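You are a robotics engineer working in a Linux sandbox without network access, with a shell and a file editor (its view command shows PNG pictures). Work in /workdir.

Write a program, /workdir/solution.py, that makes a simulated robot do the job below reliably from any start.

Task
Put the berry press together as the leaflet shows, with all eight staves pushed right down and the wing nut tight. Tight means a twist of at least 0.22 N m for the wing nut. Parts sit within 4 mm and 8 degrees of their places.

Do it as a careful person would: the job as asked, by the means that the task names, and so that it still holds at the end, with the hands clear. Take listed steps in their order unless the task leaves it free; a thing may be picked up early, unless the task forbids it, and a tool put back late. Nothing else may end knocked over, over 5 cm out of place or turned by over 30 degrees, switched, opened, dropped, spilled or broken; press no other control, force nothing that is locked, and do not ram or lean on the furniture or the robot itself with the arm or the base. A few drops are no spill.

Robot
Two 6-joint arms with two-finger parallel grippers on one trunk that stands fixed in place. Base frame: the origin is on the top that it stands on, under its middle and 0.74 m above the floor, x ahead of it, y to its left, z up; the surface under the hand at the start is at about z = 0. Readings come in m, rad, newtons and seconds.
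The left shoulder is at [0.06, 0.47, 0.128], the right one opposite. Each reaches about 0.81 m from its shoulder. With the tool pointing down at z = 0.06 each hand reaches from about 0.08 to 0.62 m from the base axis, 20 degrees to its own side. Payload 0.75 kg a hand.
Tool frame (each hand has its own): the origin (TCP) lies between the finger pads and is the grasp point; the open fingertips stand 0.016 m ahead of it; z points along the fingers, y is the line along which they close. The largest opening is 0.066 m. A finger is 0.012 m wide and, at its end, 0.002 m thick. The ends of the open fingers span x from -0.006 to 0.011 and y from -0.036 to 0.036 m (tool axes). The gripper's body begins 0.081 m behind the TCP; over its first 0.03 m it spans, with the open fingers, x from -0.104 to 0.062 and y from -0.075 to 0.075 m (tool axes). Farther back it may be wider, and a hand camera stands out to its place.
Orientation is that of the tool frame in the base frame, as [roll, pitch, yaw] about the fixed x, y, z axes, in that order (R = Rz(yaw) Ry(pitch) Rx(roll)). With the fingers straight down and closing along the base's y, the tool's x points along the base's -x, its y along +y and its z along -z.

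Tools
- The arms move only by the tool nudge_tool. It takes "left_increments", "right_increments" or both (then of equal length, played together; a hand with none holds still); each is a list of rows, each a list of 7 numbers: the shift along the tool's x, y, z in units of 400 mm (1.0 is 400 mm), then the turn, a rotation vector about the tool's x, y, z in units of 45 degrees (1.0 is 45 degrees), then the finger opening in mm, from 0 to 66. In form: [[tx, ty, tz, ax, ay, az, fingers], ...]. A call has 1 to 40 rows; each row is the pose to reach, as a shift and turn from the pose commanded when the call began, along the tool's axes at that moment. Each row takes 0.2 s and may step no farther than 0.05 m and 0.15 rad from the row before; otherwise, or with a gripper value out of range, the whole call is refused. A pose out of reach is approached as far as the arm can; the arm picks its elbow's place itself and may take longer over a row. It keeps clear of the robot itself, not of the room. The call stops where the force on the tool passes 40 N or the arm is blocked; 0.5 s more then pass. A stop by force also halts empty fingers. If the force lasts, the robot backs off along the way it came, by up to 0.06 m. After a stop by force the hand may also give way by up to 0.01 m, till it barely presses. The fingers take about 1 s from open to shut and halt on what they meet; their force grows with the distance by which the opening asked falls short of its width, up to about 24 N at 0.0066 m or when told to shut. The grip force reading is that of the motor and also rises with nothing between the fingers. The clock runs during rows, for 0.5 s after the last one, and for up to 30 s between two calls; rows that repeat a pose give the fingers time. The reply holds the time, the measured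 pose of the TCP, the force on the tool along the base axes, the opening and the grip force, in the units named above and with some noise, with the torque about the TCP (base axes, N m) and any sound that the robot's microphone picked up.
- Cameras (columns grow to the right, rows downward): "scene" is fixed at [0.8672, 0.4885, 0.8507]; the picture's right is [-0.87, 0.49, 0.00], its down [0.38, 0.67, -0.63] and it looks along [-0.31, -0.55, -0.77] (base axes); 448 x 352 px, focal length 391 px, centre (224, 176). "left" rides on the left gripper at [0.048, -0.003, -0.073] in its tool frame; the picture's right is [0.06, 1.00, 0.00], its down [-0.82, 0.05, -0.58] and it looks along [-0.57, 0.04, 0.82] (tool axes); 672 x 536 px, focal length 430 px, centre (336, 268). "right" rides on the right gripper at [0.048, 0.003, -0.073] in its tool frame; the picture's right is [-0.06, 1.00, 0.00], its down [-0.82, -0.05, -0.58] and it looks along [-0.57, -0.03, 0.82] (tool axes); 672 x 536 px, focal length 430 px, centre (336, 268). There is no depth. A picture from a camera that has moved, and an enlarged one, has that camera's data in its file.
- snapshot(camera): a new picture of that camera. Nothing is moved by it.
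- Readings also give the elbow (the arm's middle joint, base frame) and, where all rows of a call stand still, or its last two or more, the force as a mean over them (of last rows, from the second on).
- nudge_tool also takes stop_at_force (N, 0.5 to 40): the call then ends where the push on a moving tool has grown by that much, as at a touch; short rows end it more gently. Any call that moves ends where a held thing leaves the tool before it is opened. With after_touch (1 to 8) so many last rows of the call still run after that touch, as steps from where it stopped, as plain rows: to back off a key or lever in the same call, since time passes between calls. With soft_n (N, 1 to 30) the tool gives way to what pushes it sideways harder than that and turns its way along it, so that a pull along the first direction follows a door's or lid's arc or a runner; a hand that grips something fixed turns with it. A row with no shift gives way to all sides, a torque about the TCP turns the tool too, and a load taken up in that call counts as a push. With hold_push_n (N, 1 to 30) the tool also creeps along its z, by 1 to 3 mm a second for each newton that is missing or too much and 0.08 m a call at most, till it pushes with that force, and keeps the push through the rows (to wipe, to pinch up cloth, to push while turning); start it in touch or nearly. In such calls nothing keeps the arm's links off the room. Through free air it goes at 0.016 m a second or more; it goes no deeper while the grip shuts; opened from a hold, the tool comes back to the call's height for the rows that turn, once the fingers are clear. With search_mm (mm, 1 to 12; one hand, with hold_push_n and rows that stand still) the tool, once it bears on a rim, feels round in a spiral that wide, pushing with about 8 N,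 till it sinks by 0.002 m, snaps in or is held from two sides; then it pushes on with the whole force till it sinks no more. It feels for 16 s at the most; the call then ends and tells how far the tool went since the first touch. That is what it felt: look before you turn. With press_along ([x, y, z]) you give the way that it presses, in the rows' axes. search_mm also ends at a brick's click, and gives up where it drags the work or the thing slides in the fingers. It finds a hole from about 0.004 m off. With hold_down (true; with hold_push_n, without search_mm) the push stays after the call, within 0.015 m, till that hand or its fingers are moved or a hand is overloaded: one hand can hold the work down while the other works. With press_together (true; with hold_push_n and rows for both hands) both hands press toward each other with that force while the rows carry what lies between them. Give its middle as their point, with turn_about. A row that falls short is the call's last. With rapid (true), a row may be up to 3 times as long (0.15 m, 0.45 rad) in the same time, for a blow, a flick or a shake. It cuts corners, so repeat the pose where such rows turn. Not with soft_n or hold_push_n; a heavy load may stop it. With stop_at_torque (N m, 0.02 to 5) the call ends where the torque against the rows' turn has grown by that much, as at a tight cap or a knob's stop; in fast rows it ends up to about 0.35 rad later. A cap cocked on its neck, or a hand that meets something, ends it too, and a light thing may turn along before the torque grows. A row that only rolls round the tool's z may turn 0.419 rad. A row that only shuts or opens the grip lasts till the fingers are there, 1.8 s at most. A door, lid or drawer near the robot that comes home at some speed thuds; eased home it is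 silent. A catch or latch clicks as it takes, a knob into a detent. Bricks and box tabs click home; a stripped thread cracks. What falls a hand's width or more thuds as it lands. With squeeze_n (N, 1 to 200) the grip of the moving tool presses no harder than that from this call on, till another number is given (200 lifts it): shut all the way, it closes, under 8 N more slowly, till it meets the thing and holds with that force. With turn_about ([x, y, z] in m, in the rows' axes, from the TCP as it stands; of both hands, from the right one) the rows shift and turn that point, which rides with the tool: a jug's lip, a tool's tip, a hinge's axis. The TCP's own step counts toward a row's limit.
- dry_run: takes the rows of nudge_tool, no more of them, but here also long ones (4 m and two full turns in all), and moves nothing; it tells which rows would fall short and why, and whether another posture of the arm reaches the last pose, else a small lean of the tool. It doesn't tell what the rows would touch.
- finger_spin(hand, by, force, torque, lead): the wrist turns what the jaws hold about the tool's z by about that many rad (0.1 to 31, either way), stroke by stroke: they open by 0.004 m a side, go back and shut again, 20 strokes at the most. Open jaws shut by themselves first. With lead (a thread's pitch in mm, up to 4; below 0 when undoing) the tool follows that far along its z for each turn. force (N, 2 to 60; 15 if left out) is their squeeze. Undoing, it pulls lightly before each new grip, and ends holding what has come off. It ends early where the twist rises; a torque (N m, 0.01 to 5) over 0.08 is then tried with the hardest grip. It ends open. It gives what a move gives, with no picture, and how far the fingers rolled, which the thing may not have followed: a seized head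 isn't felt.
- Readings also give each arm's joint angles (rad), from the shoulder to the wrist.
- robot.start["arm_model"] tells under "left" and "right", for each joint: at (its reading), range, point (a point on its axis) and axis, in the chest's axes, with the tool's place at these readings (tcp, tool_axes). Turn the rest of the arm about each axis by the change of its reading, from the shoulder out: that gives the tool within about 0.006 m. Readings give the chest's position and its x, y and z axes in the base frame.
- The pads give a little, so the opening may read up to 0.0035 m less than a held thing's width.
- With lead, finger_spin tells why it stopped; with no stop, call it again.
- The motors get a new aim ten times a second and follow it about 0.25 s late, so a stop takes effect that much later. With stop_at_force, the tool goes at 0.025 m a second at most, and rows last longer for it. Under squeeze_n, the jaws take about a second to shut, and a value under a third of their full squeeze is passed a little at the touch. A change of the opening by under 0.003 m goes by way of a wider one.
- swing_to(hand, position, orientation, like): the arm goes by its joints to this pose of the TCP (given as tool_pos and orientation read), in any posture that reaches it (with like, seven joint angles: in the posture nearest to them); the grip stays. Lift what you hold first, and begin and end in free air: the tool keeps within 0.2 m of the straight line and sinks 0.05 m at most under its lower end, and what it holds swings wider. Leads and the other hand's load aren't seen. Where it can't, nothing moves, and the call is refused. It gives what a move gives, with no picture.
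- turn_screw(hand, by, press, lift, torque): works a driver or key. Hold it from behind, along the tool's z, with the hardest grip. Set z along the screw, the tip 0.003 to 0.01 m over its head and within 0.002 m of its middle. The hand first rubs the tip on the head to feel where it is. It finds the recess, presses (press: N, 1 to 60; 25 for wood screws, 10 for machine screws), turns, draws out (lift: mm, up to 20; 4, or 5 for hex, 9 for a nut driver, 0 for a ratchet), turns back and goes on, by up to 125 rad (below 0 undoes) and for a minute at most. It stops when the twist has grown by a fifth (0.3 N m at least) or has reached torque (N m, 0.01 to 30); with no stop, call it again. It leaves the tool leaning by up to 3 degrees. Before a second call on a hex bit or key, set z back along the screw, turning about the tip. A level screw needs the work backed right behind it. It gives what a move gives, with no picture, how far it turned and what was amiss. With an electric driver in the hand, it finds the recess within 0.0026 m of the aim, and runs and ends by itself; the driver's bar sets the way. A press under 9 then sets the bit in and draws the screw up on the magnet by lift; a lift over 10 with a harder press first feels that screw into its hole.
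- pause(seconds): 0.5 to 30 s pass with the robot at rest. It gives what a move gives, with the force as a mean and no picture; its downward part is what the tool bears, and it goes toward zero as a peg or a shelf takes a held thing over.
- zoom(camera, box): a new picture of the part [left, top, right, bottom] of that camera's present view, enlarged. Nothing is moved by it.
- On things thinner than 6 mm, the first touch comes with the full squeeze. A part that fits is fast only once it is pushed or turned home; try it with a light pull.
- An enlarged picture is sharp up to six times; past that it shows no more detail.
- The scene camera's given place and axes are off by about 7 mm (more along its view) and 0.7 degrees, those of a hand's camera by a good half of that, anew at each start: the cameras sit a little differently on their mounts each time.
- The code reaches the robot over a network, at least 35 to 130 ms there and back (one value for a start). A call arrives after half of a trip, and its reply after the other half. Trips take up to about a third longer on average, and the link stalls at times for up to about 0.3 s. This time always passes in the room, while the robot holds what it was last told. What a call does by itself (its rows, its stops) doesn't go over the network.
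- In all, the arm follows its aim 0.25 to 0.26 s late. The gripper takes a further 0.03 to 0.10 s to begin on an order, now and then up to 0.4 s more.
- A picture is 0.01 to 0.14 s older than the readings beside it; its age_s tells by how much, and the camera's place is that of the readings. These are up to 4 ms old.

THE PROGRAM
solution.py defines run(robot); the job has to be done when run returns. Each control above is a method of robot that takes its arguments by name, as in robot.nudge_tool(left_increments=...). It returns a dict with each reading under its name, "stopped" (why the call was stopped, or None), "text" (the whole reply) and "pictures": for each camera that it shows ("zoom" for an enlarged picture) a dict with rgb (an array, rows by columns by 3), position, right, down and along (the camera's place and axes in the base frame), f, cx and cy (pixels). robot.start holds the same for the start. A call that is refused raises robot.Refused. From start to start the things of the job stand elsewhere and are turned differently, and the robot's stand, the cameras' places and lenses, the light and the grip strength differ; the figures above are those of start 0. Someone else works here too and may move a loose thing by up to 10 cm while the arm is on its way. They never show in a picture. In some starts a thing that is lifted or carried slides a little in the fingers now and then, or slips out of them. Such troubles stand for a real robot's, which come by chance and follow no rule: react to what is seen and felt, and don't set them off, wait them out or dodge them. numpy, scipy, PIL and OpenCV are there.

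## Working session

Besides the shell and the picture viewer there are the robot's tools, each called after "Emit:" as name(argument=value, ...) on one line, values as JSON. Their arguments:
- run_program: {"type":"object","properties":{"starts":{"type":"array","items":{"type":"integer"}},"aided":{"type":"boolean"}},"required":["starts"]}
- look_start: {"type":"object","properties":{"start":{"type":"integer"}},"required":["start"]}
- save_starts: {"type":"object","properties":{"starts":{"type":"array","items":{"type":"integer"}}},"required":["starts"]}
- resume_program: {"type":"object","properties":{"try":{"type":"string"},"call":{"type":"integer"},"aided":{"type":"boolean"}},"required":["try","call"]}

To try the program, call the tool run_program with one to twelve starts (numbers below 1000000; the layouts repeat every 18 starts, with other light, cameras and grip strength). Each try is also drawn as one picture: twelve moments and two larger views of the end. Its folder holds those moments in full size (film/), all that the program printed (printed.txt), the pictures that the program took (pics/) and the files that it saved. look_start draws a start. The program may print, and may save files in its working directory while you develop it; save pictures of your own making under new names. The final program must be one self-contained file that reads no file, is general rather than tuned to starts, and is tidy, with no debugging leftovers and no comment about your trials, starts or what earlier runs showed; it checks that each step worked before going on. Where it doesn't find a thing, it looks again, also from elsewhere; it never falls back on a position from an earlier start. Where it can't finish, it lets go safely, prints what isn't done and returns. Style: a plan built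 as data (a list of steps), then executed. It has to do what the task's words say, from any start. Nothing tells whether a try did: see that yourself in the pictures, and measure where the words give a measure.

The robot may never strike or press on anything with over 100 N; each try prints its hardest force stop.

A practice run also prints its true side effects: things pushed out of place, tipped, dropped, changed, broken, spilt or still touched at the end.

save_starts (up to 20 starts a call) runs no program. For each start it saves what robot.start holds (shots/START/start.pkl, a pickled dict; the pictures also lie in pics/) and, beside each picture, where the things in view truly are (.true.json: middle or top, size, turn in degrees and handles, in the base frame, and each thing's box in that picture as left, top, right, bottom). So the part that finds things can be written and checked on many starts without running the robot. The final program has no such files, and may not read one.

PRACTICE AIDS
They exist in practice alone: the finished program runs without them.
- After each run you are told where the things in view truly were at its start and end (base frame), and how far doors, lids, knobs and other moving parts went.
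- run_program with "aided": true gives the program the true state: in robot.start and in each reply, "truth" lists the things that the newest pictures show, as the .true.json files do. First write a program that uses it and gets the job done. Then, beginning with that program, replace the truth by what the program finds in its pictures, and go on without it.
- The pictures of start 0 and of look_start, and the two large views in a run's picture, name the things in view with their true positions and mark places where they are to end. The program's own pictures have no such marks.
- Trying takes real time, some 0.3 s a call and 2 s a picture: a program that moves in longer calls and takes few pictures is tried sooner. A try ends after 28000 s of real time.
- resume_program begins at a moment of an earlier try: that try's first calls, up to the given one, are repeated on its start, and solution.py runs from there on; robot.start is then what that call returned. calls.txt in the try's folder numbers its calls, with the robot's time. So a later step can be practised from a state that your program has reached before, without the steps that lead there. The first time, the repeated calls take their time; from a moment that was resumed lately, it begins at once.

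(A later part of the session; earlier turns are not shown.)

```bash
cd /workdir; cat src/f_finding.py src/l_plan.py; grep -v "^see\|^ *see" runs/020_start42/log.txt | cut -c1-150 | head -70
```

```text
# ---------------------------------------------------------------- finding things anywhere in a picture

CELL = 0.115


def beyond_board(board, points):
    """How far points lie outside the board's outline (below 0 inside it)."""
    return (np.abs(apply(inv(board), points)[..., :2]) - BOARD_SIZE / 2).max(-1)


def tints(rgb):
    """Lightness, redness and yellowness."""
    return np.log(np.asarray(rgb, np.float32) + 10) @ np.float32([[0.5, 1, 0], [0.5, -1, 1], [0, 0, -1]])


def board_tint(view, board):
    grid = np.stack(np.meshgrid(*[np.linspace(-0.5, 0.5, 70) * size for size in BOARD_SIZE], BOARD_TOP), -1)
    pixels = view.project(apply(board, grid.reshape(-1, 3)))
    u, v = pixels[view.shows(pixels)].round().astype(int).T
    return np.median(tints(view.rgb[v, u]), 0) if len(u) > 30 else tints([210, 160, 100])


def likeness(kind, rgb, reference):
    """How well colours suit a kind of thing, from 0 to 1; a glare says little either way."""
    middle, leeway = np.float32(kind.tint)
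    suit = np.exp(-0.5 * (((tints(rgb) - reference - middle) / leeway) ** 2).sum(-1))
    return np.maximum(suit, 0.5 * (np.asarray(rgb)[..., :2].min(-1) > 245))


def face_pixels(view, shape, T, count=50):
    """Pixels that lie well within a shape's picture."""
    inner = np.vstack([piece.mean(0) + share * (piece - piece.mean(0)) for piece in shape.pieces for share in (0.6, 0.8)])
    return view.project(apply(T, inner[np.random.default_rng(0).permutation(len(inner))[:count]]))


def mouth_pixel(view, shape, T):
    """Where a view looks into the shape's bore, or None."""
    facing = unit(view.eye - T[:3, 3]) @ T[:3, 2]
    if shape.mouths and abs(facing) > 0.25:
        return view.project(apply(T, [EZ * shape.mouths[int(facing > 0)]]))
    return None


def dark_spots(view, scale):
    """How much each pixel lies in a dark patch of about a bore's size, from 0 to 1."""
    light = cv2.GaussianBlur(tints(view.rgb)[..., 0], (0, 0), 1.2 * MM * scale)
    wide, near = (np.ones((int(size * scale) | 1,) * 2, np.uint8) for size in (20 * MM, 8 * MM))
    return np.clip(cv2.dilate(cv2.morphologyEx(light, cv2.MORPH_BLACKHAT, wide), near) / 0.6, 0, 1)


def outline_of(view, shape, T):
    return cv2.convexHull(np.clip(view.project(apply(T, shape.corners)), -9999, 9999).astype(np.float32))


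def lying_ways(kind, board, place):
    """Groups of ways in which a kind of thing may be turned at a place: flat, or leaning off the board's edge."""
    ways = [(np.eye(4), rest) for rest in kind.rests]
    local = apply(inv(board), place)
    for k in range(2):
        if abs(abs(local[k]) - BOARD_SIZE[k] / 2) < CELL / 2 + 0.02:
            ways += [(turn(cross(EZ, board[:3, k]) * np.sign(local[k]), lean), kind.rests[0]) for lean in kind.leans]
    for tilt, rest in ways:
        if rest is UPRIGHT:
            span = 2 * np.pi / (kind.fold * kind.twins) if kind.fold else 0.1
        else:
            span = np.pi if kind.flips else 2 * np.pi
        yield [tilt @ turn(EZ, yaw) @ rest for yaw in np.arange(0, span - 0.01, 9 * DEG)]


def candidates_in_cell(view, kinds, board, place, reference):
    """The best matches [(merit, kind, pose)] of the kinds' outlines and colours in one square of the table."""
    square = place + np.c_[centred(CELL, CELL), np.zeros(4)]
    if ((square - view.eye) @ view.camera[:3, 2]).min() < 0.05 or not view.shows(view.project([*square, place])).any():
        return
    scale = view.f / ((place - view.eye) @ view.camera[:3, 2])
    shrink = max(1, round(1.3 * MM * scale))
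    border = int(max(kind.shape.radius + norm(kind.shape.middle) for kind in kinds) * scale / shrink) + 25
    near = view.part(view.project(square), border * shrink, shrink)
    if near is None:
        return
    corners = np.clip(near.project(square), 0, [near.width - 1, near.height - 1]).astype(int)
    low, size = corners.min(0), np.ptp(corners, axis=0) + 1

    def windows(maps):
        padded = np.pad(maps, [(0, 0)] * (maps.ndim - 2) + [(border, border)] * 2)
        return np.lib.stride_tricks.sliding_window_view(padded, size[::-1], (-2, -1))

    def starts(pixels):
        return tuple((low + border + np.round(pixels - near.project(place)).astype(int).clip(-border, border)).T[::-1])

    def merits(kind, T, suits):
        _, pixels, normals, _ = visible_edges(near, kind.shape, T, most=int(60 + 1500 * kind.shape.radius), clipped=False)
        (v, u), bins = starts(pixels), direction_bins(normals)
        main = np.abs(normals @ np.linalg.eigh(normals.T @ normals)[1][:, 1]) > 0.85
        a, b = (edges[bins[g], v[g], u[g]].sum(0, np.int16) / np.float32(128 * max(g.sum(), 8)) for g in (main, ~main))
        merit = (0.6 * np.minimum(a, b) + 0.2 * (a + b)) * (0.4 + suits[starts(face_pixels(near, kind.shape, T, 16))].mean(0))
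        mouth = mouth_pixel(near, kind.shape, T)
        return merit * (0.75 if mouth is None else 0.3 + 0.7 * dark[starts(mouth)][0])

    edges = near.edge_maps(2).astype(np.int16)
    edges = windows(edges - edges.sum(0, np.int16) // (2 * BINS))
    dark = windows(dark_spots(near, scale / shrink))
    for kind in kinds:
        suits = likeness(kind, cv2.blur(near.rgb, (3, 3)), reference).astype(np.float32) * ~near.mask
        if cv2.blur(suits, (9, 9)).max() < 0.25:
            continue
        suits = windows(suits)
        for ways in lying_ways(kind, board, place):
            poses = [pose(place + EZ * kind.height(way), way) for way in ways]
            every = np.array([merits(kind, T, suits) for T in poses])
            best = every.max(0)
            for v, u in np.argwhere((best == cv2.dilate(best, np.ones((15, 15), np.uint8))) & (best > 0.14)):
                T = moved(poses[every[:, v, u].argmax()], near.on_level(low + [u, v], place[2]) - place)
                yield float(best[v, u]), kind, T


def shared(outline, other):
    """The share of a convex outline's area that another covers."""
    return cv2.intersectConvexConvex(outline, other)[0] / max(cv2.contourArea(outline), 1)


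def covered(view, bodies):
    """The view with the bodies' outlines masked."""
    mask = view.mask.astype(np.uint8)
    for shape, T in bodies:
        for corners in shape.pieces:
            points = apply(T, corners)
            if ((points - view.eye) @ view.camera[:3, 2]).min() > 5 * MM:
                cv2.fillConvexPoly(mask, cv2.convexHull(view.project(points).round().astype(np.int32)), 1)
    grown = cv2.dilate(mask, np.ones((5, 5), np.uint8)) > 0
    return View(view.rgb, view.f, view.centre, view.camera, grown)


def best_twin(view, kind, T, others):
    """Of the turns in which a thing looks much the same, the one that matches best."""
    near = view.part(view.project(apply(T, kind.shape.corners)), 30)

    def score(twin):
        _, pixels, normals, _ = visible_edges(near, kind.shape, twin, others)
        gaps, strengths = near.edges_across(pixels, normals, 3)
        return np.mean(strengths * np.exp(-0.5 * (gaps / 2) ** 2))

    return max((T @ turn(EZ, 2 * np.pi * k / (kind.fold * kind.twins)) for k in range(kind.twins)), key=score)


def colour_score(view, kind, T, reference):
    """How well the colours in a thing's picture, and the darkness of its bore, suit it: from 0.3 to 1."""
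    pixels = face_pixels(view, kind.shape, T)
    near = view.part(pixels, 40)
    u, v = pixels[view.shows(pixels)].round().astype(int).T
    if near is None or not len(u):
        return 0.3
    score = min(1, 0.45 + 1.5 * np.percentile(likeness(kind, view.rgb[v, u], reference), 60))
    mouth = mouth_pixel(near, kind.shape, T)
    if mouth is not None and near.shows(mouth)[0]:
        u, v = mouth[0].round().astype(int)
        score *= min(1, 0.65 + 0.7 * dark_spots(near, view.f / norm(T[:3, 3] - view.eye))[v, u])
    return float(score)


def refined(view, kind, T, board, others, reference):
    """A rough match made exact: (score, kind, pose)."""
    leaning = kind.leans and abs(beyond_board(board, T[:3, 3])) < kind.shape.radius + 0.01
    tilt = (7 if leaning else 0.7) * DEG
    spread = spread_of(3 * MM, np.array([tilt, tilt, 5 * DEG]))
    match = fit(view, [(kind.shape, T)], T[:3, 3], spread, others)
    if kind.twins > 1 and match.score > 0.3:
        T = best_twin(view, kind, nudged(T, match.step), others)
        match = fit(view, [(kind.shape, T)], T[:3, 3], spread / 2, others)
    T = nudged(T, match.step)
    whole = len(visible_edges(view, kind.shape, T, clipped=False)[0])
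    return match.score * min(1, match.count / (0.6 * whole + 1)) * colour_score(view, kind, T, reference), kind, T


def spot(view, wanted, board, places, others):
    """Matches [(score, kind, pose)] for the wanted things {kind: number}, the best first."""
    reference = board_tint(view, board)
    rough = sorted((c for place in places for c in candidates_in_cell(view, list(wanted), board, place, reference)),
                   key=lambda c: -c[0])
    matches = []
    for kind, number in wanted.items():
        sites = []
        for T in (c[2] for c in rough if c[1] is kind):
            site = next((s for s in sites if norm(T[:3, 3] - s[0][:3, 3]) < max(20 * MM, 0.5 * kind.shape.radius)), None)
            if site is None and len(sites) < number + (2 if kind.twins > 1 else 4):
                sites.append([T])
            elif site and all(norm(np.abs(T[2, :3]) - np.abs(other[2, :3])) > 0.15 for other in site):
                site.append(T)
        for site in sites:
            best = refined(view, kind, site[0], board, others, reference)
            for T in site[1:4]:
                if best[0] < 0.7:
                    best = max(best, refined(view, kind, T, board, others, reference), key=lambda m: m[0])
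            matches.append(best)
    return sorted(matches, key=lambda m: -m[0])


# ---------------------------------------------------------------- the plan

@dataclass
class Step:
    name: str
    do: Callable
    worked: Callable
    arguments: tuple = ()


def make_plan():
    nut = on_spindle(NUT, PAN_FLOOR + 126 * MM)
    seats = [("the cage", Seat(CAGE, PAN, shift(z=PAN_FLOOR + 30 * MM), 10 * MM))]
    seats += [(f"stave {number + 1}", in_slot(number)) for number in range(8)]
    seats += [("the drain tube", on_spindle(TUBE, PAN_FLOOR)),
              ("the pressing plate", on_spindle(PLATE, PAN_FLOOR + 50 * MM)),
              ("the lower block", on_spindle(BLOCK, PAN_FLOOR + 84 * MM)),
              ("the upper block", on_spindle(BLOCK, PAN_FLOOR + 100 * MM, np.pi / 2)),
              ("the thrust collar", on_spindle(COLLAR, PAN_FLOOR + 116 * MM)),
              ("the wing nut", nut)]
    return [Step("find the parts", Assembly.survey, lambda job: all(thing.found for thing in job.things)),
            Step("bring the pan within reach", Assembly.bring_pan, Assembly.pan_is_near),
            *[Step(f"fit {name}", Assembly.fit_part, Assembly.is_seated, (seat,)) for name, seat in seats],
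            Step("tighten the wing nut", Assembly.screw_down, Assembly.is_tight, (nut,)),
            Step("take the hands away", Assembly.stand_back, Assembly.hands_are_clear)]


def carry_out(job, step, tries=8):
    for _ in range(tries):
        try:
            step.do(job, *step.arguments)
            if step.worked(job, *step.arguments):
                return True
            print(f"{step.name}: not right yet")
        except (Trouble, ValueError) as trouble:
            print(f"{step.name}: {trouble}")
            job.recover()
    return False


def run(robot):
    job, plan = Assembly(robot), make_plan()
    for number, step in enumerate(plan):
        if not carry_out(job, step):
            carry_out(job, plan[-1], 2)
            print("Not done:", "; ".join(left.name for left in plan[number:-1]) or step.name)
            return
    print("The press is together and the wing nut is tight.")
[0 0] ==== step 0 find the parts
[0 0]   see#1 s>board 0.83 n323 [  0.4  -0.8 -12.8] [-0.3 -0.4  0. ] sd [34.3 33.5 15.6]
[2 10]   l 18 rows at [310. 500. 278.] err [-0.1  0.2  0.1] 0.4° dq [ 2. -3.  2. -3. -4.  5.] w66.2
[4 14]   r 13 rows at [ 309. -499.  278.] err [-1.1  0.7  0.4] 0.3° dq [ 1. -7.  4.  2. -2. -1.] w66.0
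[14 14]   see#2 s>pan 0.69 n591 [-1.   1.9 -1.3] [0.1 0.  0.1] sd [ 7.4 12.4  9.8]
[14 14]   see#3 s>cage 0.72 n560 [-2.6  3.2 -3. ] [ 0.2  0.1 -0. ] sd [8.1 9.9 9.6]
[14 14]   see#4 s>block 0.89 n217 [ 1.5 -2.6  2.7] [-0.2  0.4  0.4] sd [ 6.4  9.7 10.1]
[14 14]   see#5 s>block 0.87 n198 [-0.9  2.2 -1.7] [ 0.1  0.  -0.1] sd [ 5.9 12.7  9.9]
[14 14]   see#6 s>collar 0.89 n73 [-0.2  0.1 -0.2] [-0.2 -0.1  0.2] sd [ 9.5 12.7  9.8]
[14 14]   see#7 s>stave 0.75 n150 [-1.2  2.9 -1.8] [0.3 0.3 0.5] sd [ 7.4 14.9  9.7]
[14 14]   see#8 s>plate 0.83 n383 [-4.   3.3 -5.1] [0.1 0.5 0.1] sd [ 8.3  6.9 10. ]
[14 14]   see#9 s>tube 0.83 n151 [ 4.3 -5.7  6.5] [-0.4 -0.3 -0.1] sd [ 6.6  8.3 10. ]
[14 14]   see#10 s>stave 0.75 n160 [ 0.4 -1.   0.6] [0.3 0.4 0.6] sd [ 7.4 16.5  9.7]
[14 14]   see#11 s>stave 0.65 n132 [-2.5  4.2 -2.8] [0.2 0.3 0.4] sd [ 8.9 14.2  9.7]
[14 14]   see#12 s>stave 0.72 n164 [-1.8  3.6 -2.4] [-1.   0.4  0.7] sd [ 7.4 15.6  9.6]
[14 14]   see#13 s>stave 0.70 n152 [-0.4  0.7 -0.4] [0.  0.1 0.2] sd [ 8.8 16.4  9.6]
[14 14]   see#14 s>nut 0.71 n103 [-1.8  5.3 -3.3] [-0.6 -1.1  0. ] sd [ 6.3 15.3  9.6]
[14 14]   see#15 s>stave 0.63 n128 [-2.3  4.  -2.5] [0.2 0.2 0.4] sd [ 8.8 14.8  9.6]
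[14 14]   see#16 s>stave 0.65 n139 [-2.4  4.  -2.4] [ 0.1 -0.   0. ] sd [ 8.8 15.5  9.6]
[14 14]   see#17 s>stave 0.67 n140 [-0.5  0.9 -0.6] [0.1 0.2 0.4] sd [ 7.4 14.2  9.7]
[14 14] inspect left 
[15 50]   l 17 rows at [425. 213. 216.] err [ 0.7  0.1 -0.2] 0.3° dq [-1.  5. -7.  1.  6. -4.] w66.2
[16 50]   see#18 l>left+1 0.80 n182 [ 3.1 -0.3  4. ] [-0.2 -0.6 -0.1] sd [4.8 4.5 6. ]
[16 50]   see#19 l>left+1 0.80 n182 [ 3.1 -0.3  4. ] [-0.2 -0.6 -0.1] sd [4.8 4.5 6. ]
[16 50]   see#20 l>left+1 0.80 n182 [ 3.1 -0.3  4. ] [-0.2 -0.6 -0.1] sd [4.8 4.5 6. ]
[16 50]   see#21 l>left+1 0.80 n182 [ 3.1 -0.3  4. ] [-0.2 -0.6 -0.1] sd [4.8 4.5 6. ]
[16 50]   see#22 l>left+1 0.81 n183 [ 3.1 -0.3  4. ] [-0.2 -0.6 -0.1] sd [4.8 4.5 6. ]
[16 50]   see#23 l>left+1 0.80 n182 [ 3.1 -0.3  4. ] [-0.2 -0.6 -0.1] sd [4.8 4.5 6. ]
[16 50]     took #22
[16 50]   see#24 l>stave+10 0.73 n2011 [ 26.1 -13.   -1.7] [-2.4 -0.8  0.6] sd [26.4 24.5 12.2]
[16 50]   see#25 l>stave 0.80 n254 [-0.1 -0.   1.1] [-0.1  0.1  0.2] sd [2.2 2.2 2.6]
[16 50]   see#26 l>stave 0.81 n188 [-0.2 -0.3 -0.6] [-0.   0.1  0. ] sd [1.8 2.9 2.6]
[16 50]   see#27 l>stave 0.69 n188 [ 0.  -0.8 -0.7] [-0.3 -0.1 -0.3] sd [1.5 1.5 2. ]
[16 50]   see#28 l>stave 0.76 n222 [-0.4  0.4  0.9] [-0.  -0.1  0.1] sd [1.2 1.3 1.8]
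[16 50]   see#29 l>stave 0.85 n217 [0.1 0.5 0.2] [-0.1  0.1  0.2] sd [1.2 1.4 1.9]
[17 59]   l 17 rows at [310. 499. 277.] err [-0.3 -0.6 -0.9] 0.2° dq [ 3. -3.  6. -1. -5.  3.] w66.2
[17 59] inspect right 
[18 63]   r 16 rows at [ 410. -221.  176.] err [ 0.2  0.6 -1.4] 0.2° dq [ 2.  4. -0. -4. -1.  6.] w66.0
[19 63]   see#30 r>right+1 0.55 n182 [-5.5  5.  -0.5] [ 0.5 -0.1 -0.8] sd [5.6 4.9 4.9]
[19 63]   see#31 r>right+1 0.75 n169 [-8.9 -1.5  6.6] [ 0.1 -0.4  0.3] sd [5.6 4.9 4.9]
[19 63]   see#32 r>right+1 0.75 n169 [-8.9 -1.5  6.6] [ 0.1 -0.4  0.3] sd [5.6 4.9 4.9]
[19 63]   see#33 r>right+1 0.75 n169 [-8.9 -1.5  6.6] [ 0.1 -0.4  0.3] sd [5.6 4.9 4.9]
[19 63]   see#34 r>right+1 0.75 n169 [-8.9 -1.5  6.6] [ 0.1 -0.4  0.3] sd [5.6 4.9 4.9]
[19 63]   see#35 r>right+1 0.75 n169 [-8.9 -1.5  6.6] [ 0.1 -0.4  0.3] sd [5.6 4.9 4.9]
[19 63]     took #33
[19 63]   see#36 r>cage+8 0.70 n1557 [-1.5 -0.7 -9.1] [ 2.8  3.2 -4.3] sd [18.9 19.3 15.3]
[19 63]   see#37 r>cage 0.75 n576 [ 0.1 -0.1  0.8] [-0. -0. -0.] sd [2.  1.9 2.2]
[19 63]   see#38 r>block 0.91 n165 [ 0.4  0.1 -1.2] [-0.1  0.1 -0.2] sd [1.7 1.7 1.6]
[19 63]   see#39 r>pan 0.64 n497 [ 0.8 -1.2  1.3] [ 0.1 -0.  -0.2] sd [1.8 1.6 1.8]
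[19 63]   see#40 r>block 0.87 n94 [-0.5  1.  -0.7] [ 0.1  0.  -0. ] sd [1.9 1.6 1.4]
[19 63]   see#41 r>stave 0.64 n35 [-0.2  0.4 -0. ] [-0.1 -0.   0.1] sd [1.6 2.3 1.4]
[20 72]   r 17 rows at [ 309. -501.  278.] err [-0.5 -0.5 -0.1] 0.1° dq [-3. -1.  1.  1.  1. -3.] w66.0
[20 72] search 
[20 72] ==== step 1 bring the pan within reach
[20 72] search 
[20 72] search 
[20 72] relay cage right
[20 72] pick right cage 
[21 86]   r 23 rows at [ 428. -273.  138.] err [0.2 0.8 1.9] 0.2° dq [ 2. -2. -4. -1.  2.  0.] w36.2
[22 86]   see#42 r>pan 0.00 n0 [0. 0. 0.] [0. 0. 0.] sd [2.8 2.9 3.5]
[22 86]   see#43 r>collar 0.86 n113 [-4.7  2.2  3.5] [1.2 0.5 0.3] sd [3.8 4.1 5. ]
[22 86]   see#44 r>cage 0.77 n428 [-0.5  0.2  0.7] [ 0.2 -0.4  0.1] sd [2.3 2.3 1.7]
[23 88]   r 9 rows at [ 426. -272.   81.] err [-0.2 -0.5 -0.4] 0.3° dq [-3. -2.  5.  4. -6. -5.] w36.2
[23 88] shut_on right cage 
[25 91]   r 5 rows at [ 426. -273.  119.] err [-0.1 -1.8 -7.1] 1.1° dq [-3. 15.  3. -1. -0.  1.] w18.0
[25 91] put_down right 
[26 95] nudge_tool {} | stopped in row 12 (right hand): the held thing left the tool; the commanded pose is now the measured one | ["right joints allo
[26 95] PRINT bring the pan within reach: the cage slipped out of the fingers
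[26 95] recover
[32 104]   r 20 rows at [ 310. -500.  279.] err [-0.1  0.1  0.5] 0.1° dq [ 1.  1. -2. -0.  3.  2.] w12.2
```

```bash
cd /workdir; sed -n 400,760p src/k_assembly.py
```

```text
        T, taken, spot = plan
        self.meeting = T[:3, 3]
        self.travel(giver, T @ inv(thing.local))
        self.make_out(self.look(giver, landmarks=0), giver)
        taker.opening = spot.width + 18 * MM
        self.travel(taker, thing.pose @ taken @ shift(z=-STAND_OFF), (thing.pose @ taken)[:3, 2])
        if not self.see(taker.snapshot(), taker.camera, thing, 0.42, [spread_of(2 * MM, 4 * DEG)]):
            self.withdraw(taker, -STAND_OFF * taker.pose[:3, 2])
            raise Trouble(f"the {taker.name} hand does not see the {thing.kind.name} that is held out")
        self.close_in(taker, thing.pose @ taken)
        self.shut_on(taker, thing, spot)
        giver.held = None
        giver.set_opening(giver.hold.width + 18 * MM)
        self.withdraw(giver, -0.06 * giver.pose[:3, 2])
        self.see_held(taker.snapshot(), taker)
        return True

    def fetch_stave(self):
        """The helper picks a stave up and holds it out, and the builder takes it by its end."""
        giver = self.helper
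        if not giver.held:
            if not any(t.found for t in self.loose(STAVE)):
                self.search(self.loose(STAVE)[:1])
            stave = min((t for t in self.loose(STAVE) if t.found), key=lambda t: norm(t.position - giver.shoulder))
            grasps = free_grasps(giver, stave, self.standing(stave), lambda g: g.held[2, 0] * g.pinch.centre[2] < 0)
            grasp = next((g for g in itertools.islice(grasps, 6) if self.meeting_plan(stave, g.held, g.pinch.width)), None)
            if grasp is None:
                self.relay(stave, giver)
                raise Trouble("a stave had to be moved first")
            self.pick(giver, stave, grasp)
        if not self.hand_over():
            self.set_aside(giver, giver)
            raise Trouble("the stave cannot be handed over as it is held")

    # ---- fitting a part

    def see_press(self, view, camera, without=()):
        """Learns where the press stands, from its pan, its cage and the topmost of the parts on its spindle."""
        parts = [t for t in self.things if (t.fitted or t is self.pan) and t not in without]
        marks = [t for t in parts if t.kind in (PAN, CAGE)]
        marks += sorted((t for t in parts if t.kind not in (PAN, CAGE, STAVE)), key=lambda t: t.position[2])[-2:]
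        slips = [spread_of(np.array([size, size, 0]) * MM, np.array([0, 0, size]) * DEG) for size in (1.5, 7)]
        self.see(view, camera, self.pan, 0.36, slips, parts, learn=False)
        return any([self.see(view, camera, mark, 0.4, group=[t for t in parts if t is mark or t.parent is mark is self.cage])
                    for mark in marks])

    def poses_aside(self, arm, distance):
        """Free poses that lie so far beside the tool, and a little above it."""
        obstacles = self.obstacles(arm, arm.held)
        sides = [moved(arm.pose_at(arm.goal), np.r_[offset, 20 * MM]) for offset in circle(distance, 8)]
        return [T for T in sides if arm.joints_for(T, 0.05) is not None and self.clearance(arm, arm.must_reach(T), obstacles) > 10 * MM]

    def peer(self, arm):
        """Looks at the press from the side on which the held part hides the least of it, and comes back."""
        here, sides, view = arm.pose_at(arm.goal), self.poses_aside(arm, 75 * MM), arm.snapshot()
        marks = [t.body for t in (self.pan, self.cage) if t.fitted or t is self.pan]

        def shown(T):
            view.camera = T @ arm.camera.local
            hand = hand_bodies(T, arm.width) + [(arm.held.shape, T @ arm.held.local)]
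            return sum(len(visible_edges(view, *mark, hand + marks)[0]) for mark in marks)

        if not sides:
            return False
        self.travel(arm, max(sides, key=shown))
        if not self.see_press(arm.snapshot(), arm.camera):
            return False
        self.travel(arm, here)
        return True

    def look_aside(self, arm):
        """Looks at the held part away from the cage, whose edges may pass for its own."""
        sides = self.poses_aside(arm, 50 * MM)
        if sides:
            self.travel(arm, max(sides, key=lambda T: norm(T[:3, 3] - self.pan.position)))
            self.make_out(arm.snapshot(), arm, 3 * DEG)

    def above(self, seat, local, rise):
        """The pose of the builder's tool that has the held part so high above its seat."""
        return moved(self.base_of(seat).pose @ local @ inv(self.builder.held.local), rise * EZ)

    def line_up(self, seat, local, rise):
        """Brings the held part to hover straight above its seat."""
        arm, thing = self.builder, self.builder.held
        for _ in range(3):
            view = arm.snapshot()
            self.make_out(view, arm, (0.5 if seat.kind is STAVE else 2) * DEG)
            if not self.see_press(view, arm.camera) and not self.peer(arm):
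                self.pan.found = False
                raise Trouble("the press is not where it was")
            T = self.above(seat, local, rise)
            foot = apply(inv(arm.pose), thing.position - EZ * thing.kind.height(UPRIGHT))
            miss = arm.miss(T, foot, EZ)
            arm.settle(T, -EZ, foot, 0.8 * MM)
            if miss < 4 * MM:
                return

    def lower(self, distance, pace):
        arm = self.builder
        goals = arm.onward(-distance * EZ, pace)
        arm.follow(goals + goals[-1:], free=False)

    def rise_of(self, seat, thing):
        return thing.position[2] - (self.base_of(seat).pose @ seat.local)[2, 3]

    def stir(self, seat, rise, widths):
        """Leads the hand round in ever wider circles while it presses on, until the held part has sunk below a rise."""
        arm, thing = self.builder, self.builder.held
        middle, last = arm.pose_at(arm.goal), 0
        for width in widths:
            if self.rise_of(seat, thing) < rise:
                break
            ring = np.c_[circle(1, 9), np.zeros(9)] * np.linspace((last + width) / 2, width, 9)[:, None] * MM
            arm.follow([arm.must_reach(moved(middle, offset)) for offset in ring], free=False)
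            last = width
        if last:
            arm.follow([arm.must_reach(middle)] * 2, free=False)
        return self.rise_of(seat, thing) < rise

    def push_home(self, seat, local, drop, attempt):
        """Lowers the lined-up part into its mouth and on down; False if it catches or jams."""
        thing, is_stave = self.builder.held, seat.kind is STAVE
        self.lower(self.rise_of(seat, thing) - seat.entry + 9 * MM, 3 * MM)
        if seat.kind is NUT:
            return self.start_thread(seat)
        if not self.stir(seat, seat.entry - 4.5 * MM, (3, 4.5, 6, 7.5)[:1 + attempt // 2 if is_stave else 4]):
            return False
        if is_stave:
            self.lower(11 * MM, 5.5 * MM)
            if self.rise_of(seat, thing) > seat.entry - 13 * MM:
                return False
        self.lower(self.rise_of(seat, thing) - drop + 4 * MM, 7 * MM)
        self.stir(seat, drop + 2.5 * MM, (3, 5))
        beside = norm((thing.position - (self.base_of(seat).pose @ local)[:3, 3])[:2])
        return self.rise_of(seat, thing) < drop + 9 * MM and beside < 7 * MM

    def insert(self, seat, local, drop):
        """Gets the held part to its seat; whenever it catches, it is drawn out, looked at afresh and lined up anew."""
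        arm, thing = self.builder, self.builder.held
        for attempt in range(5):
            self.line_up(seat, local, seat.entry + 6 * MM)
            if self.push_home(seat, local, drop, attempt):
                return
            self.withdraw(arm, (self.above(seat, local, seat.entry + 15 * MM) - arm.pose_at(arm.goal))[2, 3] * EZ)
            if seat.kind is STAVE:
                self.look_aside(arm)
                self.travel(arm, self.above(seat, local, seat.entry + 13 * MM))
        raise Trouble(f"the {thing.kind.name} does not go in")

    def take_back(self, seat):
        """Takes hold again of a part that is not well seated, and draws it out."""
        arm, thing, (held, spot) = self.builder, seat.thing, seat.hold
        arm.opening = spot.width + 9 * MM
        self.travel(arm, thing.pose @ held @ shift(z=-0.6 * STAND_OFF), (thing.pose @ held)[:3, 2])
        self.see(arm.snapshot(), arm.camera, thing)
        self.close_in(arm, thing.pose @ held)
        self.shut_on(arm, thing, spot)
        seat.thing, thing.fitted = None, False
        self.withdraw(arm, (seat.entry + 18 * MM - self.rise_of(seat, thing)) * EZ)

    def fit_part(self, seat):
        arm = self.builder
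        self.find_press()
        if self.is_seated(seat):
            return
        if seat.thing:
            self.take_back(seat)
        if not arm.held:
            self.fetch_stave() if seat.kind is STAVE else self.fetch(seat)
        thing, base = arm.held, self.base_of(seat)
        plan = self.seat_plan(seat, thing, inv(thing.local), arm.hold.width)
        if plan is None:
            self.set_aside(arm, self.helper if seat.kind is STAVE else arm)
            raise Trouble(f"the {thing.kind.name} cannot be fitted as it is held")
        local, drop = plan
        if seat.kind is NUT:
            local = local @ turn(EZ, ROLL_END - arm.side * arm.must_reach(self.above(seat, local, seat.entry))[5])
        if seat.kind is CAGE and norm((thing.position - base.position)[:2]) > 15 * MM:
            self.travel(arm, self.above(seat, local, SPINDLE_TOP - PAN_FLOOR + 12 * MM))
            arm.follow(arm.line(arm.pose_at(arm.goal), self.above(seat, local, seat.entry + 20 * MM), 15 * MM))
        elif seat.kind is not CAGE:
            self.travel(arm, self.above(seat, local, seat.entry + 13 * MM))
        seat.hold = inv(thing.local), arm.hold
        try:
            self.insert(seat, local, drop)
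            seat.hold = inv(thing.local), arm.hold
            self.let_go(arm, 7 * MM if seat.kind is not NUT else 14 * MM, base)
        except Slip as slip:
            print(f"{slip} above its seat")
        seat.thing, thing.fitted, thing.found = thing, True, True
        doubt = spread_of(np.array([1.2, 1.2, 1]) * MM, np.array([1.5, 1.5, 3]) * DEG)
        thing.put(thing.pose if seat.kind is NUT else base.pose @ local, doubt, base)
        self.withdraw(arm, EZ * max(0.045, SPINDLE_TOP + 0.045 - arm.position[2] if seat.kind is not STAVE else 0))

    def find_press(self):
        """Finds the pan anew, with all that is in it, if it was not where it should be."""
        if self.pan.found:
            return
        parts = [t for t in self.things if t.fitted]
        self.empty_hands(self.arms)
        try:
            for part in parts:
                part.found = False
            self.search([self.pan])
        finally:
            for part in parts:
                part.found = True
        if not parts and norm((self.pan.position - self.site)[:2]) > 30 * MM:
            self.bring_pan()

    def misfit(self, seat):
        """How far a fitted part is beside and above its place, and how far it is tilted and turned in all."""
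        off = inv(seat.local) @ seat.thing.local
        turned = min(norm(rotvec(off @ like)) for like in seat.kind.likes(120))
        return norm(off[:2, 3]), off[2, 3], angle_between(off[:3, 2] * np.sign(off[2, 2]), EZ), turned

    def sits_well(self, seat):
        beside, above, tilt, turned = self.misfit(seat)
        if seat.kind is NUT:
            return beside < 3 * MM and above < seat.entry - 2 * MM and tilt < 5 * DEG
        return beside < 3.6 * MM and above < 2.5 * MM and turned < 6.5 * DEG and (seat.kind is not CAGE or tilt < 2 * DEG)

    def is_seated(self, seat):
        """Looks at a fitted part, from elsewhere too if need be; one that is not to be seen there counts as lost."""
        arm, thing, is_there = self.builder, seat.thing, False
        if thing is None:
            return False
        slips = [spread_of(np.array([1, 1, 2]) * MM * size, np.array([1.5, 1.5, 3]) * DEG * size) for size in (1.5, 4)]
        slips.append(spread_of(np.array([2 * MM, 2 * MM, seat.entry / 2]), 3 * DEG))
        for again in (False, True):
            view = self.inspect(arm, thing.position) if again else arm.snapshot()
            if view:
                self.see_press(view, arm.camera, [thing])
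            if view and self.see(view, arm.camera, thing, 0.45, slips):
                is_there = True
                if self.sits_well(seat):
                    return True
        if not is_there:
            seat.thing, thing.fitted, thing.found = None, False, False
            thing.attach(None)
        return False

    # ---- the wing nut

    def twist(self, angle, pace=0.125, **options):
        """Turns the held nut clockwise about its own axis; returns whether the twist rose."""
        arm = self.builder
        start = arm.pose_at(arm.goal)
        axis = apply(start, arm.held.local[:3, 3])
        angles = np.linspace(0, angle, 2 + int(abs(angle) / pace))[1:]
        goals = [arm.must_reach(shift(*axis) @ turn(EZ, -a) @ shift(*-axis) @ start) for a in angles]
        return arm.follow(goals + goals[-1:], free=False, **options)["stopped"]

    def roll_left(self):
        return ROLL_END + self.builder.side * self.builder.goal[5]

    def start_thread(self, seat):
        """Gives the nut its first turn on the spindle's end; returns whether it has sunk over it."""
        arm = self.builder
        self.twist(self.roll_left(), stop_at_torque=0.25)
        self.see_held(arm.snapshot(), arm)
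        return self.rise_of(seat, arm.held) < seat.entry - 3 * MM

    def grip_nut(self, nut):
        """Turns the open hand back as far as it can, and takes the nut by its body, between the wings."""
        arm = self.builder
        centre = apply(nut.pose, NUT_BODY.centre)
        grips = []
        for yaw in np.r_[-24:25:6, 156:205:6] * DEG:
            across = rot(EZ * (heading_of(nut.pose[:, 1]) + yaw)) @ EX
            T = shift(*centre - NUT_BODY.centre) @ tool_at(NUT_BODY, -EZ, across)
            q = arm.joints_for(T)
            if q is not None and abs(q[5]) < ROLL_END:
                grips.append((-arm.side * q[5] + 0.01 * abs(wrap(yaw, np.pi)), T, q))
        if not grips:
            raise Trouble("the wing nut is out of reach")
        _, T, q = min(grips, key=lambda grip: grip[0])
        arm.opening = NUT_BODY.width + 14 * MM
        if norm((arm.position - T[:3, 3])[:2]) < 12 * MM and arm.in_step:
            arm.roll_to(q[5])
        else:
            self.travel(arm, moved(T, 40 * MM * EZ))
        self.close_in(arm, T)
        self.shut_on(arm, nut, replace(NUT_BODY, across=nut.pose[:3, :3].T @ T[:3, 1]))

    def release_nut(self, seat):
        arm, nut = self.builder, seat.thing
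        stands = pose([*self.pan.position[:2], nut.position[2]], turn(EZ, heading_of(nut.pose[:, 0])))
        arm.held = None
        arm.set_opening(NUT_BODY.width + 14 * MM)
        nut.put(stands, spread_of(np.array([0.3, 0.3, 1]) * MM, np.array([0.5, 0.5, 4]) * DEG), self.pan)
        self.withdraw(arm, 42 * MM * EZ)
        view = arm.snapshot()
        self.see_press(view, arm.camera, [nut])
        self.see(view, arm.camera, nut, 0.4, [spread_of(np.array([0, 0, size]) * MM, np.array([0, 0, 8 * size]) * DEG) for size in (1, 4)])

    def snug(self, seat):
        """Adds to the twist by small steps until it is ample, or the wrist turns on without it."""
        arm = self.builder
        start = arm.q[5]
        for _ in range(12):
            self.twist(0.022)
            seat.twist = max(seat.twist, arm.wrench[5])
            if seat.twist > 1.2 * TIGHT or abs(arm.q[5] - start) > 0.15:
                break
        arm.relax()

    def screw_down(self, seat):
        """Runs the nut down stroke by stroke, slowly as it nears the collar, and tightens it."""
        arm, nut = self.builder, seat.thing
        if arm.held:
            self.release_nut(seat)
        for _ in range(20):
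            if self.is_tight(seat):
                return
            pace = 0.05 if self.rise_of(seat, nut) < 2.8 * MM else 0.125
            self.grip_nut(nut)
            with suppress(Slip):
                self.lower(2 * MM, 2 * MM)
                if self.twist(self.roll_left(), pace, stop_at_torque=0.2) and self.rise_of(seat, nut) < 4 * MM:
                    self.snug(seat)
            self.release_nut(seat)
        raise Trouble("it does not come tight")

    def is_tight(self, seat):
        return seat.twist > TIGHT and self.rise_of(seat, seat.thing) < 3 * MM

    # ---- troubles, and the end

    def recover(self):
        """Notes what has left the fingers, takes empty hands out of the way, and looks at the table again."""
        for arm in self.arms:
            with suppress(Trouble):
                arm.set_opening(arm.opening)
            with suppress(Trouble):
                if not arm.held:
                    arm.set_opening(max(arm.opening, 12 * MM))
                    self.rest(arm)
        self.take_stock()

    def stand_back(self):
        """Lets go of whatever is still in the fingers, where it is safe, and folds both arms away."""
        for arm in self.arms:
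            if arm.held and arm.held.fitted:
                self.let_go(arm, 14 * MM, self.pan)
                self.withdraw(arm, 45 * MM * EZ)
        self.empty_hands(self.arms)
        for arm in (self.builder, self.helper):
            self.rest(arm)

    def hands_are_clear(self):
        return all(not arm.held and self.clearance(arm, arm.q, self.obstacles(arm)) > 5 * MM for arm in self.arms)
```

```bash
cd /workdir; cat src/h_world.py
```

```text
# ---------------------------------------------------------------- the table and what is on it

KIT = {PAN: 1, CAGE: 1, STAVE: 8, TUBE: 1, PLATE: 1, BLOCK: 2, COLLAR: 1, NUT: 1}
SURE_MATCH = {PAN: 0.4, CAGE: 0.45, STAVE: 0.6, TUBE: 0.56, PLATE: 0.5, BLOCK: 0.62, COLLAR: 0.65, NUT: 0.5}


class Obstacles:
    """Points on everything that a moving arm must keep off, and the board and table under them."""

    def __init__(self, bodies, board):
        self.points = np.vstack([apply(T, shape.skin) for shape, T in bodies])
        self.board = board

    def gap(self, bodies, far=0.03):
        centre = bodies[0][1][:3, 3]
        near = self.points[np.abs(self.points - centre).max(1) < 0.26]
        return min(shape.distance(T, self.points if shape is LINK else near, far) for shape, T in bodies)

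    def height(self, bodies):
        points = np.vstack([apply(T, shape.skin) for shape, T in bodies if shape is not LINK])
        points = points[points[:, 2] < points[:, 2].min() + BOARD_TOP]
        return min(points[:, 2].min(), np.maximum(beyond_board(self.board, points), points[:, 2] - BOARD_TOP).min())


class World:
    def __init__(self, robot):
        self.robot, self.belief = robot, Belief()
        self.arms = [Arm(robot, self.belief, name) for name in ("left", "right")]
        self.overview = View.of(robot.start["pictures"]["scene"])
        self.scene = Frame(self.belief, None, self.overview.camera,
                           spread_of(np.array([7, 7, 11]) * MM, 0.7 * DEG, self.overview.camera))
        self.board = Frame(self.belief, None, np.eye(4), np.zeros((6, 6)))
        self.leaflet = np.eye(4)
        self.things = [Thing(self.belief, kind) for kind, number in KIT.items() for _ in range(number)]

    def all(self, kind):
        return [thing for thing in self.things if thing.kind is kind]

    def bodies(self, without=()):
        """Everything known but the board, less some things and arms."""
        bodies = [thing.body for thing in self.things if thing.found and thing not in without]
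        return bodies + [b for arm in self.arms if arm not in without for b in arm.bodies()] + [(LEAFLET, self.leaflet)]

    def obstacles(self, *without):
        return Obstacles(self.bodies(without), self.board.pose)

    def level(self, points, inset=0.0):
        return BOARD_TOP * (beyond_board(self.board.pose, points) < -inset)

    # ---- pictures

    def zoom(self, point, size):
        """An enlarged picture from the scene camera of so large a neighbourhood of a point."""
        view = self.overview
        view.camera = self.scene.pose
        whole = np.array([view.width, view.height])
        box = np.round(whole * np.clip(size * view.f / norm(point - view.eye) / view.height, 1 / 6, 1))
        low = np.clip(np.round(view.project(point) - box / 2), 0, whole - box)
        return self.enlarged(low, low + box)

    def enlarged(self, low, high):
        reply = self.robot.zoom(camera="scene", box=[int(x) for x in (*low, *high)])
        view = View.of(reply["pictures"]["zoom"])
        view.camera = self.scene.pose
        return view

    def mosaic(self, places, times=4):
        """One large picture of the places, made of enlarged ones."""
        small = self.overview
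        small.camera = self.scene.pose
        size = np.array([small.width, small.height])
        rgb = cv2.resize(small.rgb, None, fx=times, fy=times, interpolation=cv2.INTER_CUBIC)
        mask = np.ones(rgb.shape[:2], bool)
        pixels = small.project([p + [*corner, z] for p in places for corner in centred(CELL, CELL) / 1.5 for z in (0, 0.05)])
        for tile in np.unique(pixels[small.shows(pixels)] * times // size, axis=0).astype(int):
            (u, v), (width, height) = tile * size, size
            picture = self.enlarged(tile * size // times, (tile + 1) * size // times).rgb
            rgb[v:v + height, u:u + width] = cv2.resize(picture, (int(width), int(height)))
            mask[v + 3:v + height - 3, u + 3:u + width - 3] = False
        return View(rgb, small.f * times, (small.centre + 0.5) * times - 0.5, self.scene.pose, mask)

    # ---- learning from pictures

    def doubt(self, camera, frame):
        """How the frame's pose, as the camera sees it, depends on the belief's errors."""
        return frame.rates() - carry(camera.position, frame.position) @ camera.rates()

    def match(self, view, camera, frame, bodies, others, slack=0.0, guess=np.zeros(6)):
        """Fits bodies that move with a frame to a view, within the doubt about that frame and some slack."""
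        view.camera = camera.pose
        rates, ray = self.doubt(camera, frame), frame.position - view.eye
        across = 0.12 * MM + 0.25 * norm(ray) / view.f
        noise = spread_of(np.array([across, across, 0.005 * norm(ray)]), across / bodies[0][0].radius, aligning(EZ, ray))
        before = rates @ self.belief.spread @ rates.T + noise + slack
        found = fit(view, bodies, frame.position, before, others, guess)
        return replace(found, score=found.score * (found.count >= 30), before=before)

    def learn(self, camera, frame, found):
        self.belief.absorb(self.doubt(camera, frame), found.before, found.step, 0.997 * found.spread + 0.003 * found.before)

    def observe(self, view, camera, frame, bodies, others, slack=0.0, least=0.42):
        """Learns from a match if it is good enough."""
        found = self.match(view, camera, frame, bodies, others, slack)
        if found.score >= least:
            self.learn(camera, frame, found)
        return found.score >= least

    def see(self, view, camera, thing, least=0.42, slips=(), group=None, learn=True):
        """Learns where a thing is, by itself or by a group of things that move with it.

        Slips are the spreads, small to large, by which it may have moved; a move has to match clearly better.
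        """
        group = group or [thing] + [other for other in self.things if other.parent is thing and thing.kind is CAGE]
        scene = view, camera, thing, [t.body for t in group], self.bodies(group)
        best, moved_by = self.match(*scene), np.zeros((6, 6))
        for number, slip in enumerate(slips):
            if number == 0 or best.score < least + 0.08:
                other = self.match(*scene, slip)
                if other.score > best.score + 0.04:
                    best, moved_by = other, slip
        if best.score >= least and (learn or moved_by.any()):
            thing.loosen(moved_by)
            self.learn(camera, thing, best)
        return best.score >= least

    def in_sight(self, view, without=()):
        """The things that stand in a view, the nearest first."""
        things = [t for t in self.things if t.found and t not in without and t.parent not in self.arms
                  and (t.position - view.eye) @ view.camera[:3, 2] > 0.03 and view.shows(view.project([t.position]), 20)[0]]
        return sorted(things, key=lambda t: norm(t.position - view.eye))

    def look(self, arm, without=(), landmarks=2):
        """A picture from a hand, with that hand's pose set right by the things that show in it."""
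        view = arm.snapshot()
        if not arm.fingers_seen:
            arm.fingers_seen = self.see_fingers(view, arm)
        things = self.in_sight(view, without)
        if things:
            rates = self.doubt(arm.camera, things[0])[:3]
            if np.trace(rates @ self.belief.spread @ rates.T) > (7 * MM) ** 2:
                bodies = [t.body for t in things] + [(BOARD, self.board.pose)]
                self.observe(view, arm.camera, things[0], bodies, self.bodies(things), spread_of(1.5 * MM, 0.5 * DEG), 0.3)
        for thing in [t for t in things if not t.fitted or t.kind is CAGE][:landmarks]:
            self.see(view, arm.camera, thing, 0.55)
        view.camera = arm.camera.pose
        return view

    def see_fingers(self, view, arm):
        """Learns how a hand's camera sits on its mount, if both fingers show clearly."""
        scene = view, arm.camera, arm, hand_bodies(arm.pose, arm.width)[:2], [], spread_of(0.4 * MM, 0.3 * DEG)
        best = self.match(*scene)
        for offset in (0 * EZ, *(sign * 8 * MM * axis for axis in view.camera[:3, 1:3].T for sign in (1, -1))):
            best = max(best, self.match(*scene, best.step + np.r_[offset, 0, 0, 0]), key=lambda match: match.score)
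        if best.score > 0.67:
            self.learn(arm.camera, arm, best)
        return best.score > 0.67

    def ground(self, thing):
        """Learns from the fact that a loose thing rests on the board or the table."""
        T = thing.pose
        up = max((sign * T[:3, :3] @ rest[2, :3] for rest in thing.kind.rests for sign in (1, -1)), key=lambda v: v[2])
        if thing.kind.fold == 0 and abs(T[2, 2]) < 0.7:
            up = unit(EZ - T[2, 2] * T[:3, 2])
        edge = abs(beyond_board(self.board.pose, thing.position))
        tilt = rotvec(aligning(up, EZ))
        if norm(tilt) < (12 if edge > thing.shape.radius else 4) * DEG and edge > 12 * MM:
            drop = self.level(thing.position) + thing.kind.height(rot(tilt) @ T[:3, :3]) - T[2, 3]
            self.belief.measure(thing.rates()[2:5], np.r_[drop, tilt[:2]], [0.3 * MM, 0.3 * DEG, 0.3 * DEG])
        else:
            skin = apply(T, thing.shape.skin)
            self.belief.measure(thing.rates()[2:3], np.r_[(self.level(skin, 5 * MM) - skin[:, 2]).max()], [2.5 * MM])

    # ---- finding things

    def find_board(self):
        """Finds the board ahead of the robot and the leaflet behind it, in the scene camera's picture."""
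        view, hands = self.overview, [b for arm in self.arms for b in arm.bodies()]

        def best(shape, guesses, spread):
            view.camera = self.scene.pose
            fits = [(fit(view, [(shape, T)], T[:3, 3], spread, hands), T) for T in guesses]
            match, T = max(fits, key=lambda pair: pair[0].score * pair[0].count ** 0.3)
            if match.score < 0.3:
                raise Trouble("the board and the leaflet are not to be seen")
            T = nudged(T, match.step)
            return pose([*T[:2, 3], 0], turn(EZ, heading_of(T[:, 0])))

        guesses = [shift(x, y) for x in np.arange(0.42, 0.63, 0.04) for y in np.arange(-0.1, 0.11, 0.05)]
        board = best(BOARD, guesses, spread_of(np.array([20, 25, 10]) * MM, np.array([0.6, 0.6, 2.5]) * DEG))
        self.board.put(board, spread_of(np.array([30, 30, 0.1]) * MM, np.array([0.02, 0.02, 2]) * DEG))
        self.observe(view, self.scene, self.board, [(BOARD, board)], hands, least=0.3)
        guesses = [self.board.pose @ shift(-0.23, y) for y in np.arange(-0.16, 0.17, 0.08)]
        self.leaflet = best(LEAFLET, guesses, spread_of(np.array([15, 30, 1]) * MM, np.array([0.3, 0.3, 6]) * DEG))

    def cells(self, centre=None, within=0.0):
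        """The middles of the squares in which the table is searched."""
        board = self.board.pose
        places = apply(board, [[x, y, 0] for x in (np.arange(5) - 2.75) * CELL for y in (np.arange(10) - 4.5) * CELL])
        places[:, 2] = (BOARD_TOP + self.level(places, 0.03)) / 2
        if centre is not None:
            places = places[np.abs(places - centre)[:, :2].max(1) < within + CELL / 2]
        return list(places)

    def discover(self, view, camera, places, things, leniency=0.0):
        """Searches places in a view for those of the things that are not found yet."""
        for large in (True, False, False):
            missing = [t for t in things if not t.found and (t.kind.twins > 1) == large]
            if not missing:
                continue
            view.camera = camera.pose
            known = self.bodies()
            wanted = {kind: sum(t.kind is kind for t in missing) for kind in dict.fromkeys(t.kind for t in missing)}
            matches = spot(covered(view, known), wanted, self.board.pose, places, known)
            taken = [outline_of(view, *t.body) for t in self.in_sight(view) if t.kind.twins == 1]
            seen_from, count = view.camera, len(taken)
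            for score, kind, T in sorted(matches, key=lambda m: -m[0] - 3 * m[1].shape.radius):
                thing = next((t for t in missing if t.kind is kind and not t.found), None)
                view.camera = seen_from
                outline = outline_of(view, kind.shape, T)
                T = camera.pose @ inv(seen_from) @ T
                wedged = kind is STAVE and self.obstacles(*self.arms).gap([(kind.shape, T)]) < 4 * MM
                if (thing and score > SURE_MATCH[kind] + (0.05 if wedged else -leniency)
                        and all(shared(outline, other) < 0.45 for other in taken)):
                    taken.append(outline)
                    self.note(view, camera, thing, T)
            if len(taken) == count and not large:
                return

    def note(self, view, camera, thing, T):
        """Takes a thing as found at T in a view."""
        ray = T[:3, 3] - camera.position
        thing.put(T, spread_of(np.array([3 * MM, 3 * MM, 3 * MM + 0.01 * norm(ray)]), 4 * DEG, aligning(EZ, ray)), camera)
        thing.attach(None)
        thing.seen = thing.found = True
        self.see(view, camera, thing, 0.3)
        self.ground(thing)
```

```bash
cd /workdir; for d in runs/01[6-9]* runs/02*; do n=$(grep -c "left the tool" $d/log.txt 2>/dev/null); echo "== $d slips $n"; awk '/ pick /{p++; last=$0} /left the tool/{print "   pick#" p, last, "->", substr($0,1,90)}' $d/log.txt 2>/dev/null; done; cat my/slips.py | head -30
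```

```text
== runs/016_start0 slips 0
== runs/016_start16 slips 0
== runs/016_start3 slips 0
== runs/016_start9 slips 0
== runs/017_start6 slips 
== runs/018_start18 slips 0
== runs/018_start19 slips 0
== runs/018_start20 slips 0
== runs/018_start24 slips 0
== runs/018_start27 slips 0
== runs/018_start28 slips 2
   pick#20 [415 1061] pick right wing nut  -> [431 1105] nudge_tool {} | stopped in row 3 (right hand): the held thing left the tool; th
   pick#20 [415 1061] pick right wing nut  -> [431 1105] PRINT fit the wing nut: the right arm was stopped: stopped in row 3 (right hand
== runs/018_start30 slips 2
   pick#19 [370 926] pick right wing nut  -> [384 966] nudge_tool {} | stopped in row 3 (right hand): the held thing left the tool; the
   pick#19 [370 926] pick right wing nut  -> [384 966] PRINT fit the wing nut: the right arm was stopped: stopped in row 3 (right hand)
== runs/018_start34 slips 0
== runs/019_start21 slips 0
== runs/019_start22 slips 1
   pick#18 [354 850] pick left wing nut  -> [361 865] nudge_tool {} | stopped in row 9 (left hand): the held thing left the tool; the 
== runs/019_start23 slips 3
   pick#5 [85 227] pick left stave  -> [91 241] nudge_tool {} | stopped in row 1 (left hand): the held thing left the tool; the c
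   pick#15 [318 760] pick right drain tube  -> [325 774] nudge_tool {} | stopped in row 1 (right hand): the held thing left the tool; the
   pick#23 [438 1058] pick right wing nut  -> [444 1071] nudge_tool {} | stopped in row 1 (right hand): the held thing left the tool; th
== runs/019_start26 slips 0
== runs/019_start29 slips 0
== runs/019_start42 slips 1
   pick#1 [20 68] pick right cage  -> [26 94] nudge_tool {} | stopped in row 9 (right hand): the held thing left the tool; the c
== runs/019_start46 slips 0
== runs/019_start48 slips 0
== runs/020_start42 slips 1
   pick#1 [20 72] pick right cage  -> [26 95] nudge_tool {} | stopped in row 12 (right hand): the held thing left the tool; the 
import re,sys,glob,numpy as np
for d in sorted(glob.glob(f'/workdir/runs/{sys.argv[1]}*')):
    L=open(d+'/log.txt').read().split('\n'); ctx='';prev=None; n=0; step=''
    for l in L:
        if '==== step' in l: step=l.split('step')[1].split()[0]
        m=re.search(r'see#(\d+) (\w)>(\S+) ([\d.]+) n(\d+) (\[.*?\]) (\[.*?\])',l)
        if not m:
            w=l.split('] ',1)[-1].split()
            if w and w[0] in('line_up','is_seated','shut_on','hand_over','put_down','pick','let_go','inspect'): ctx=w[0]
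            if 'took' not in l: prev=None
            continue
        cur=(int(m[1]),m[2],m[3],float(m[4]),m[6],m[7])
        if prev and prev[1:3]==cur[1:3] and '+' not in cur[2] and cur[2] not in('left','right'):
            n+=1
            if cur[3]>=best+.035 and cur[3]>.3: print(d[-7:],step,ctx,cur[0],cur[2],best,'->',cur[3],re.sub(' +',' ',cur[4]+cur[5]))
            best=max(best,cur[3])
        else: best=cur[3]
        prev=cur
    print(d[-7:],'pairs',n)
```

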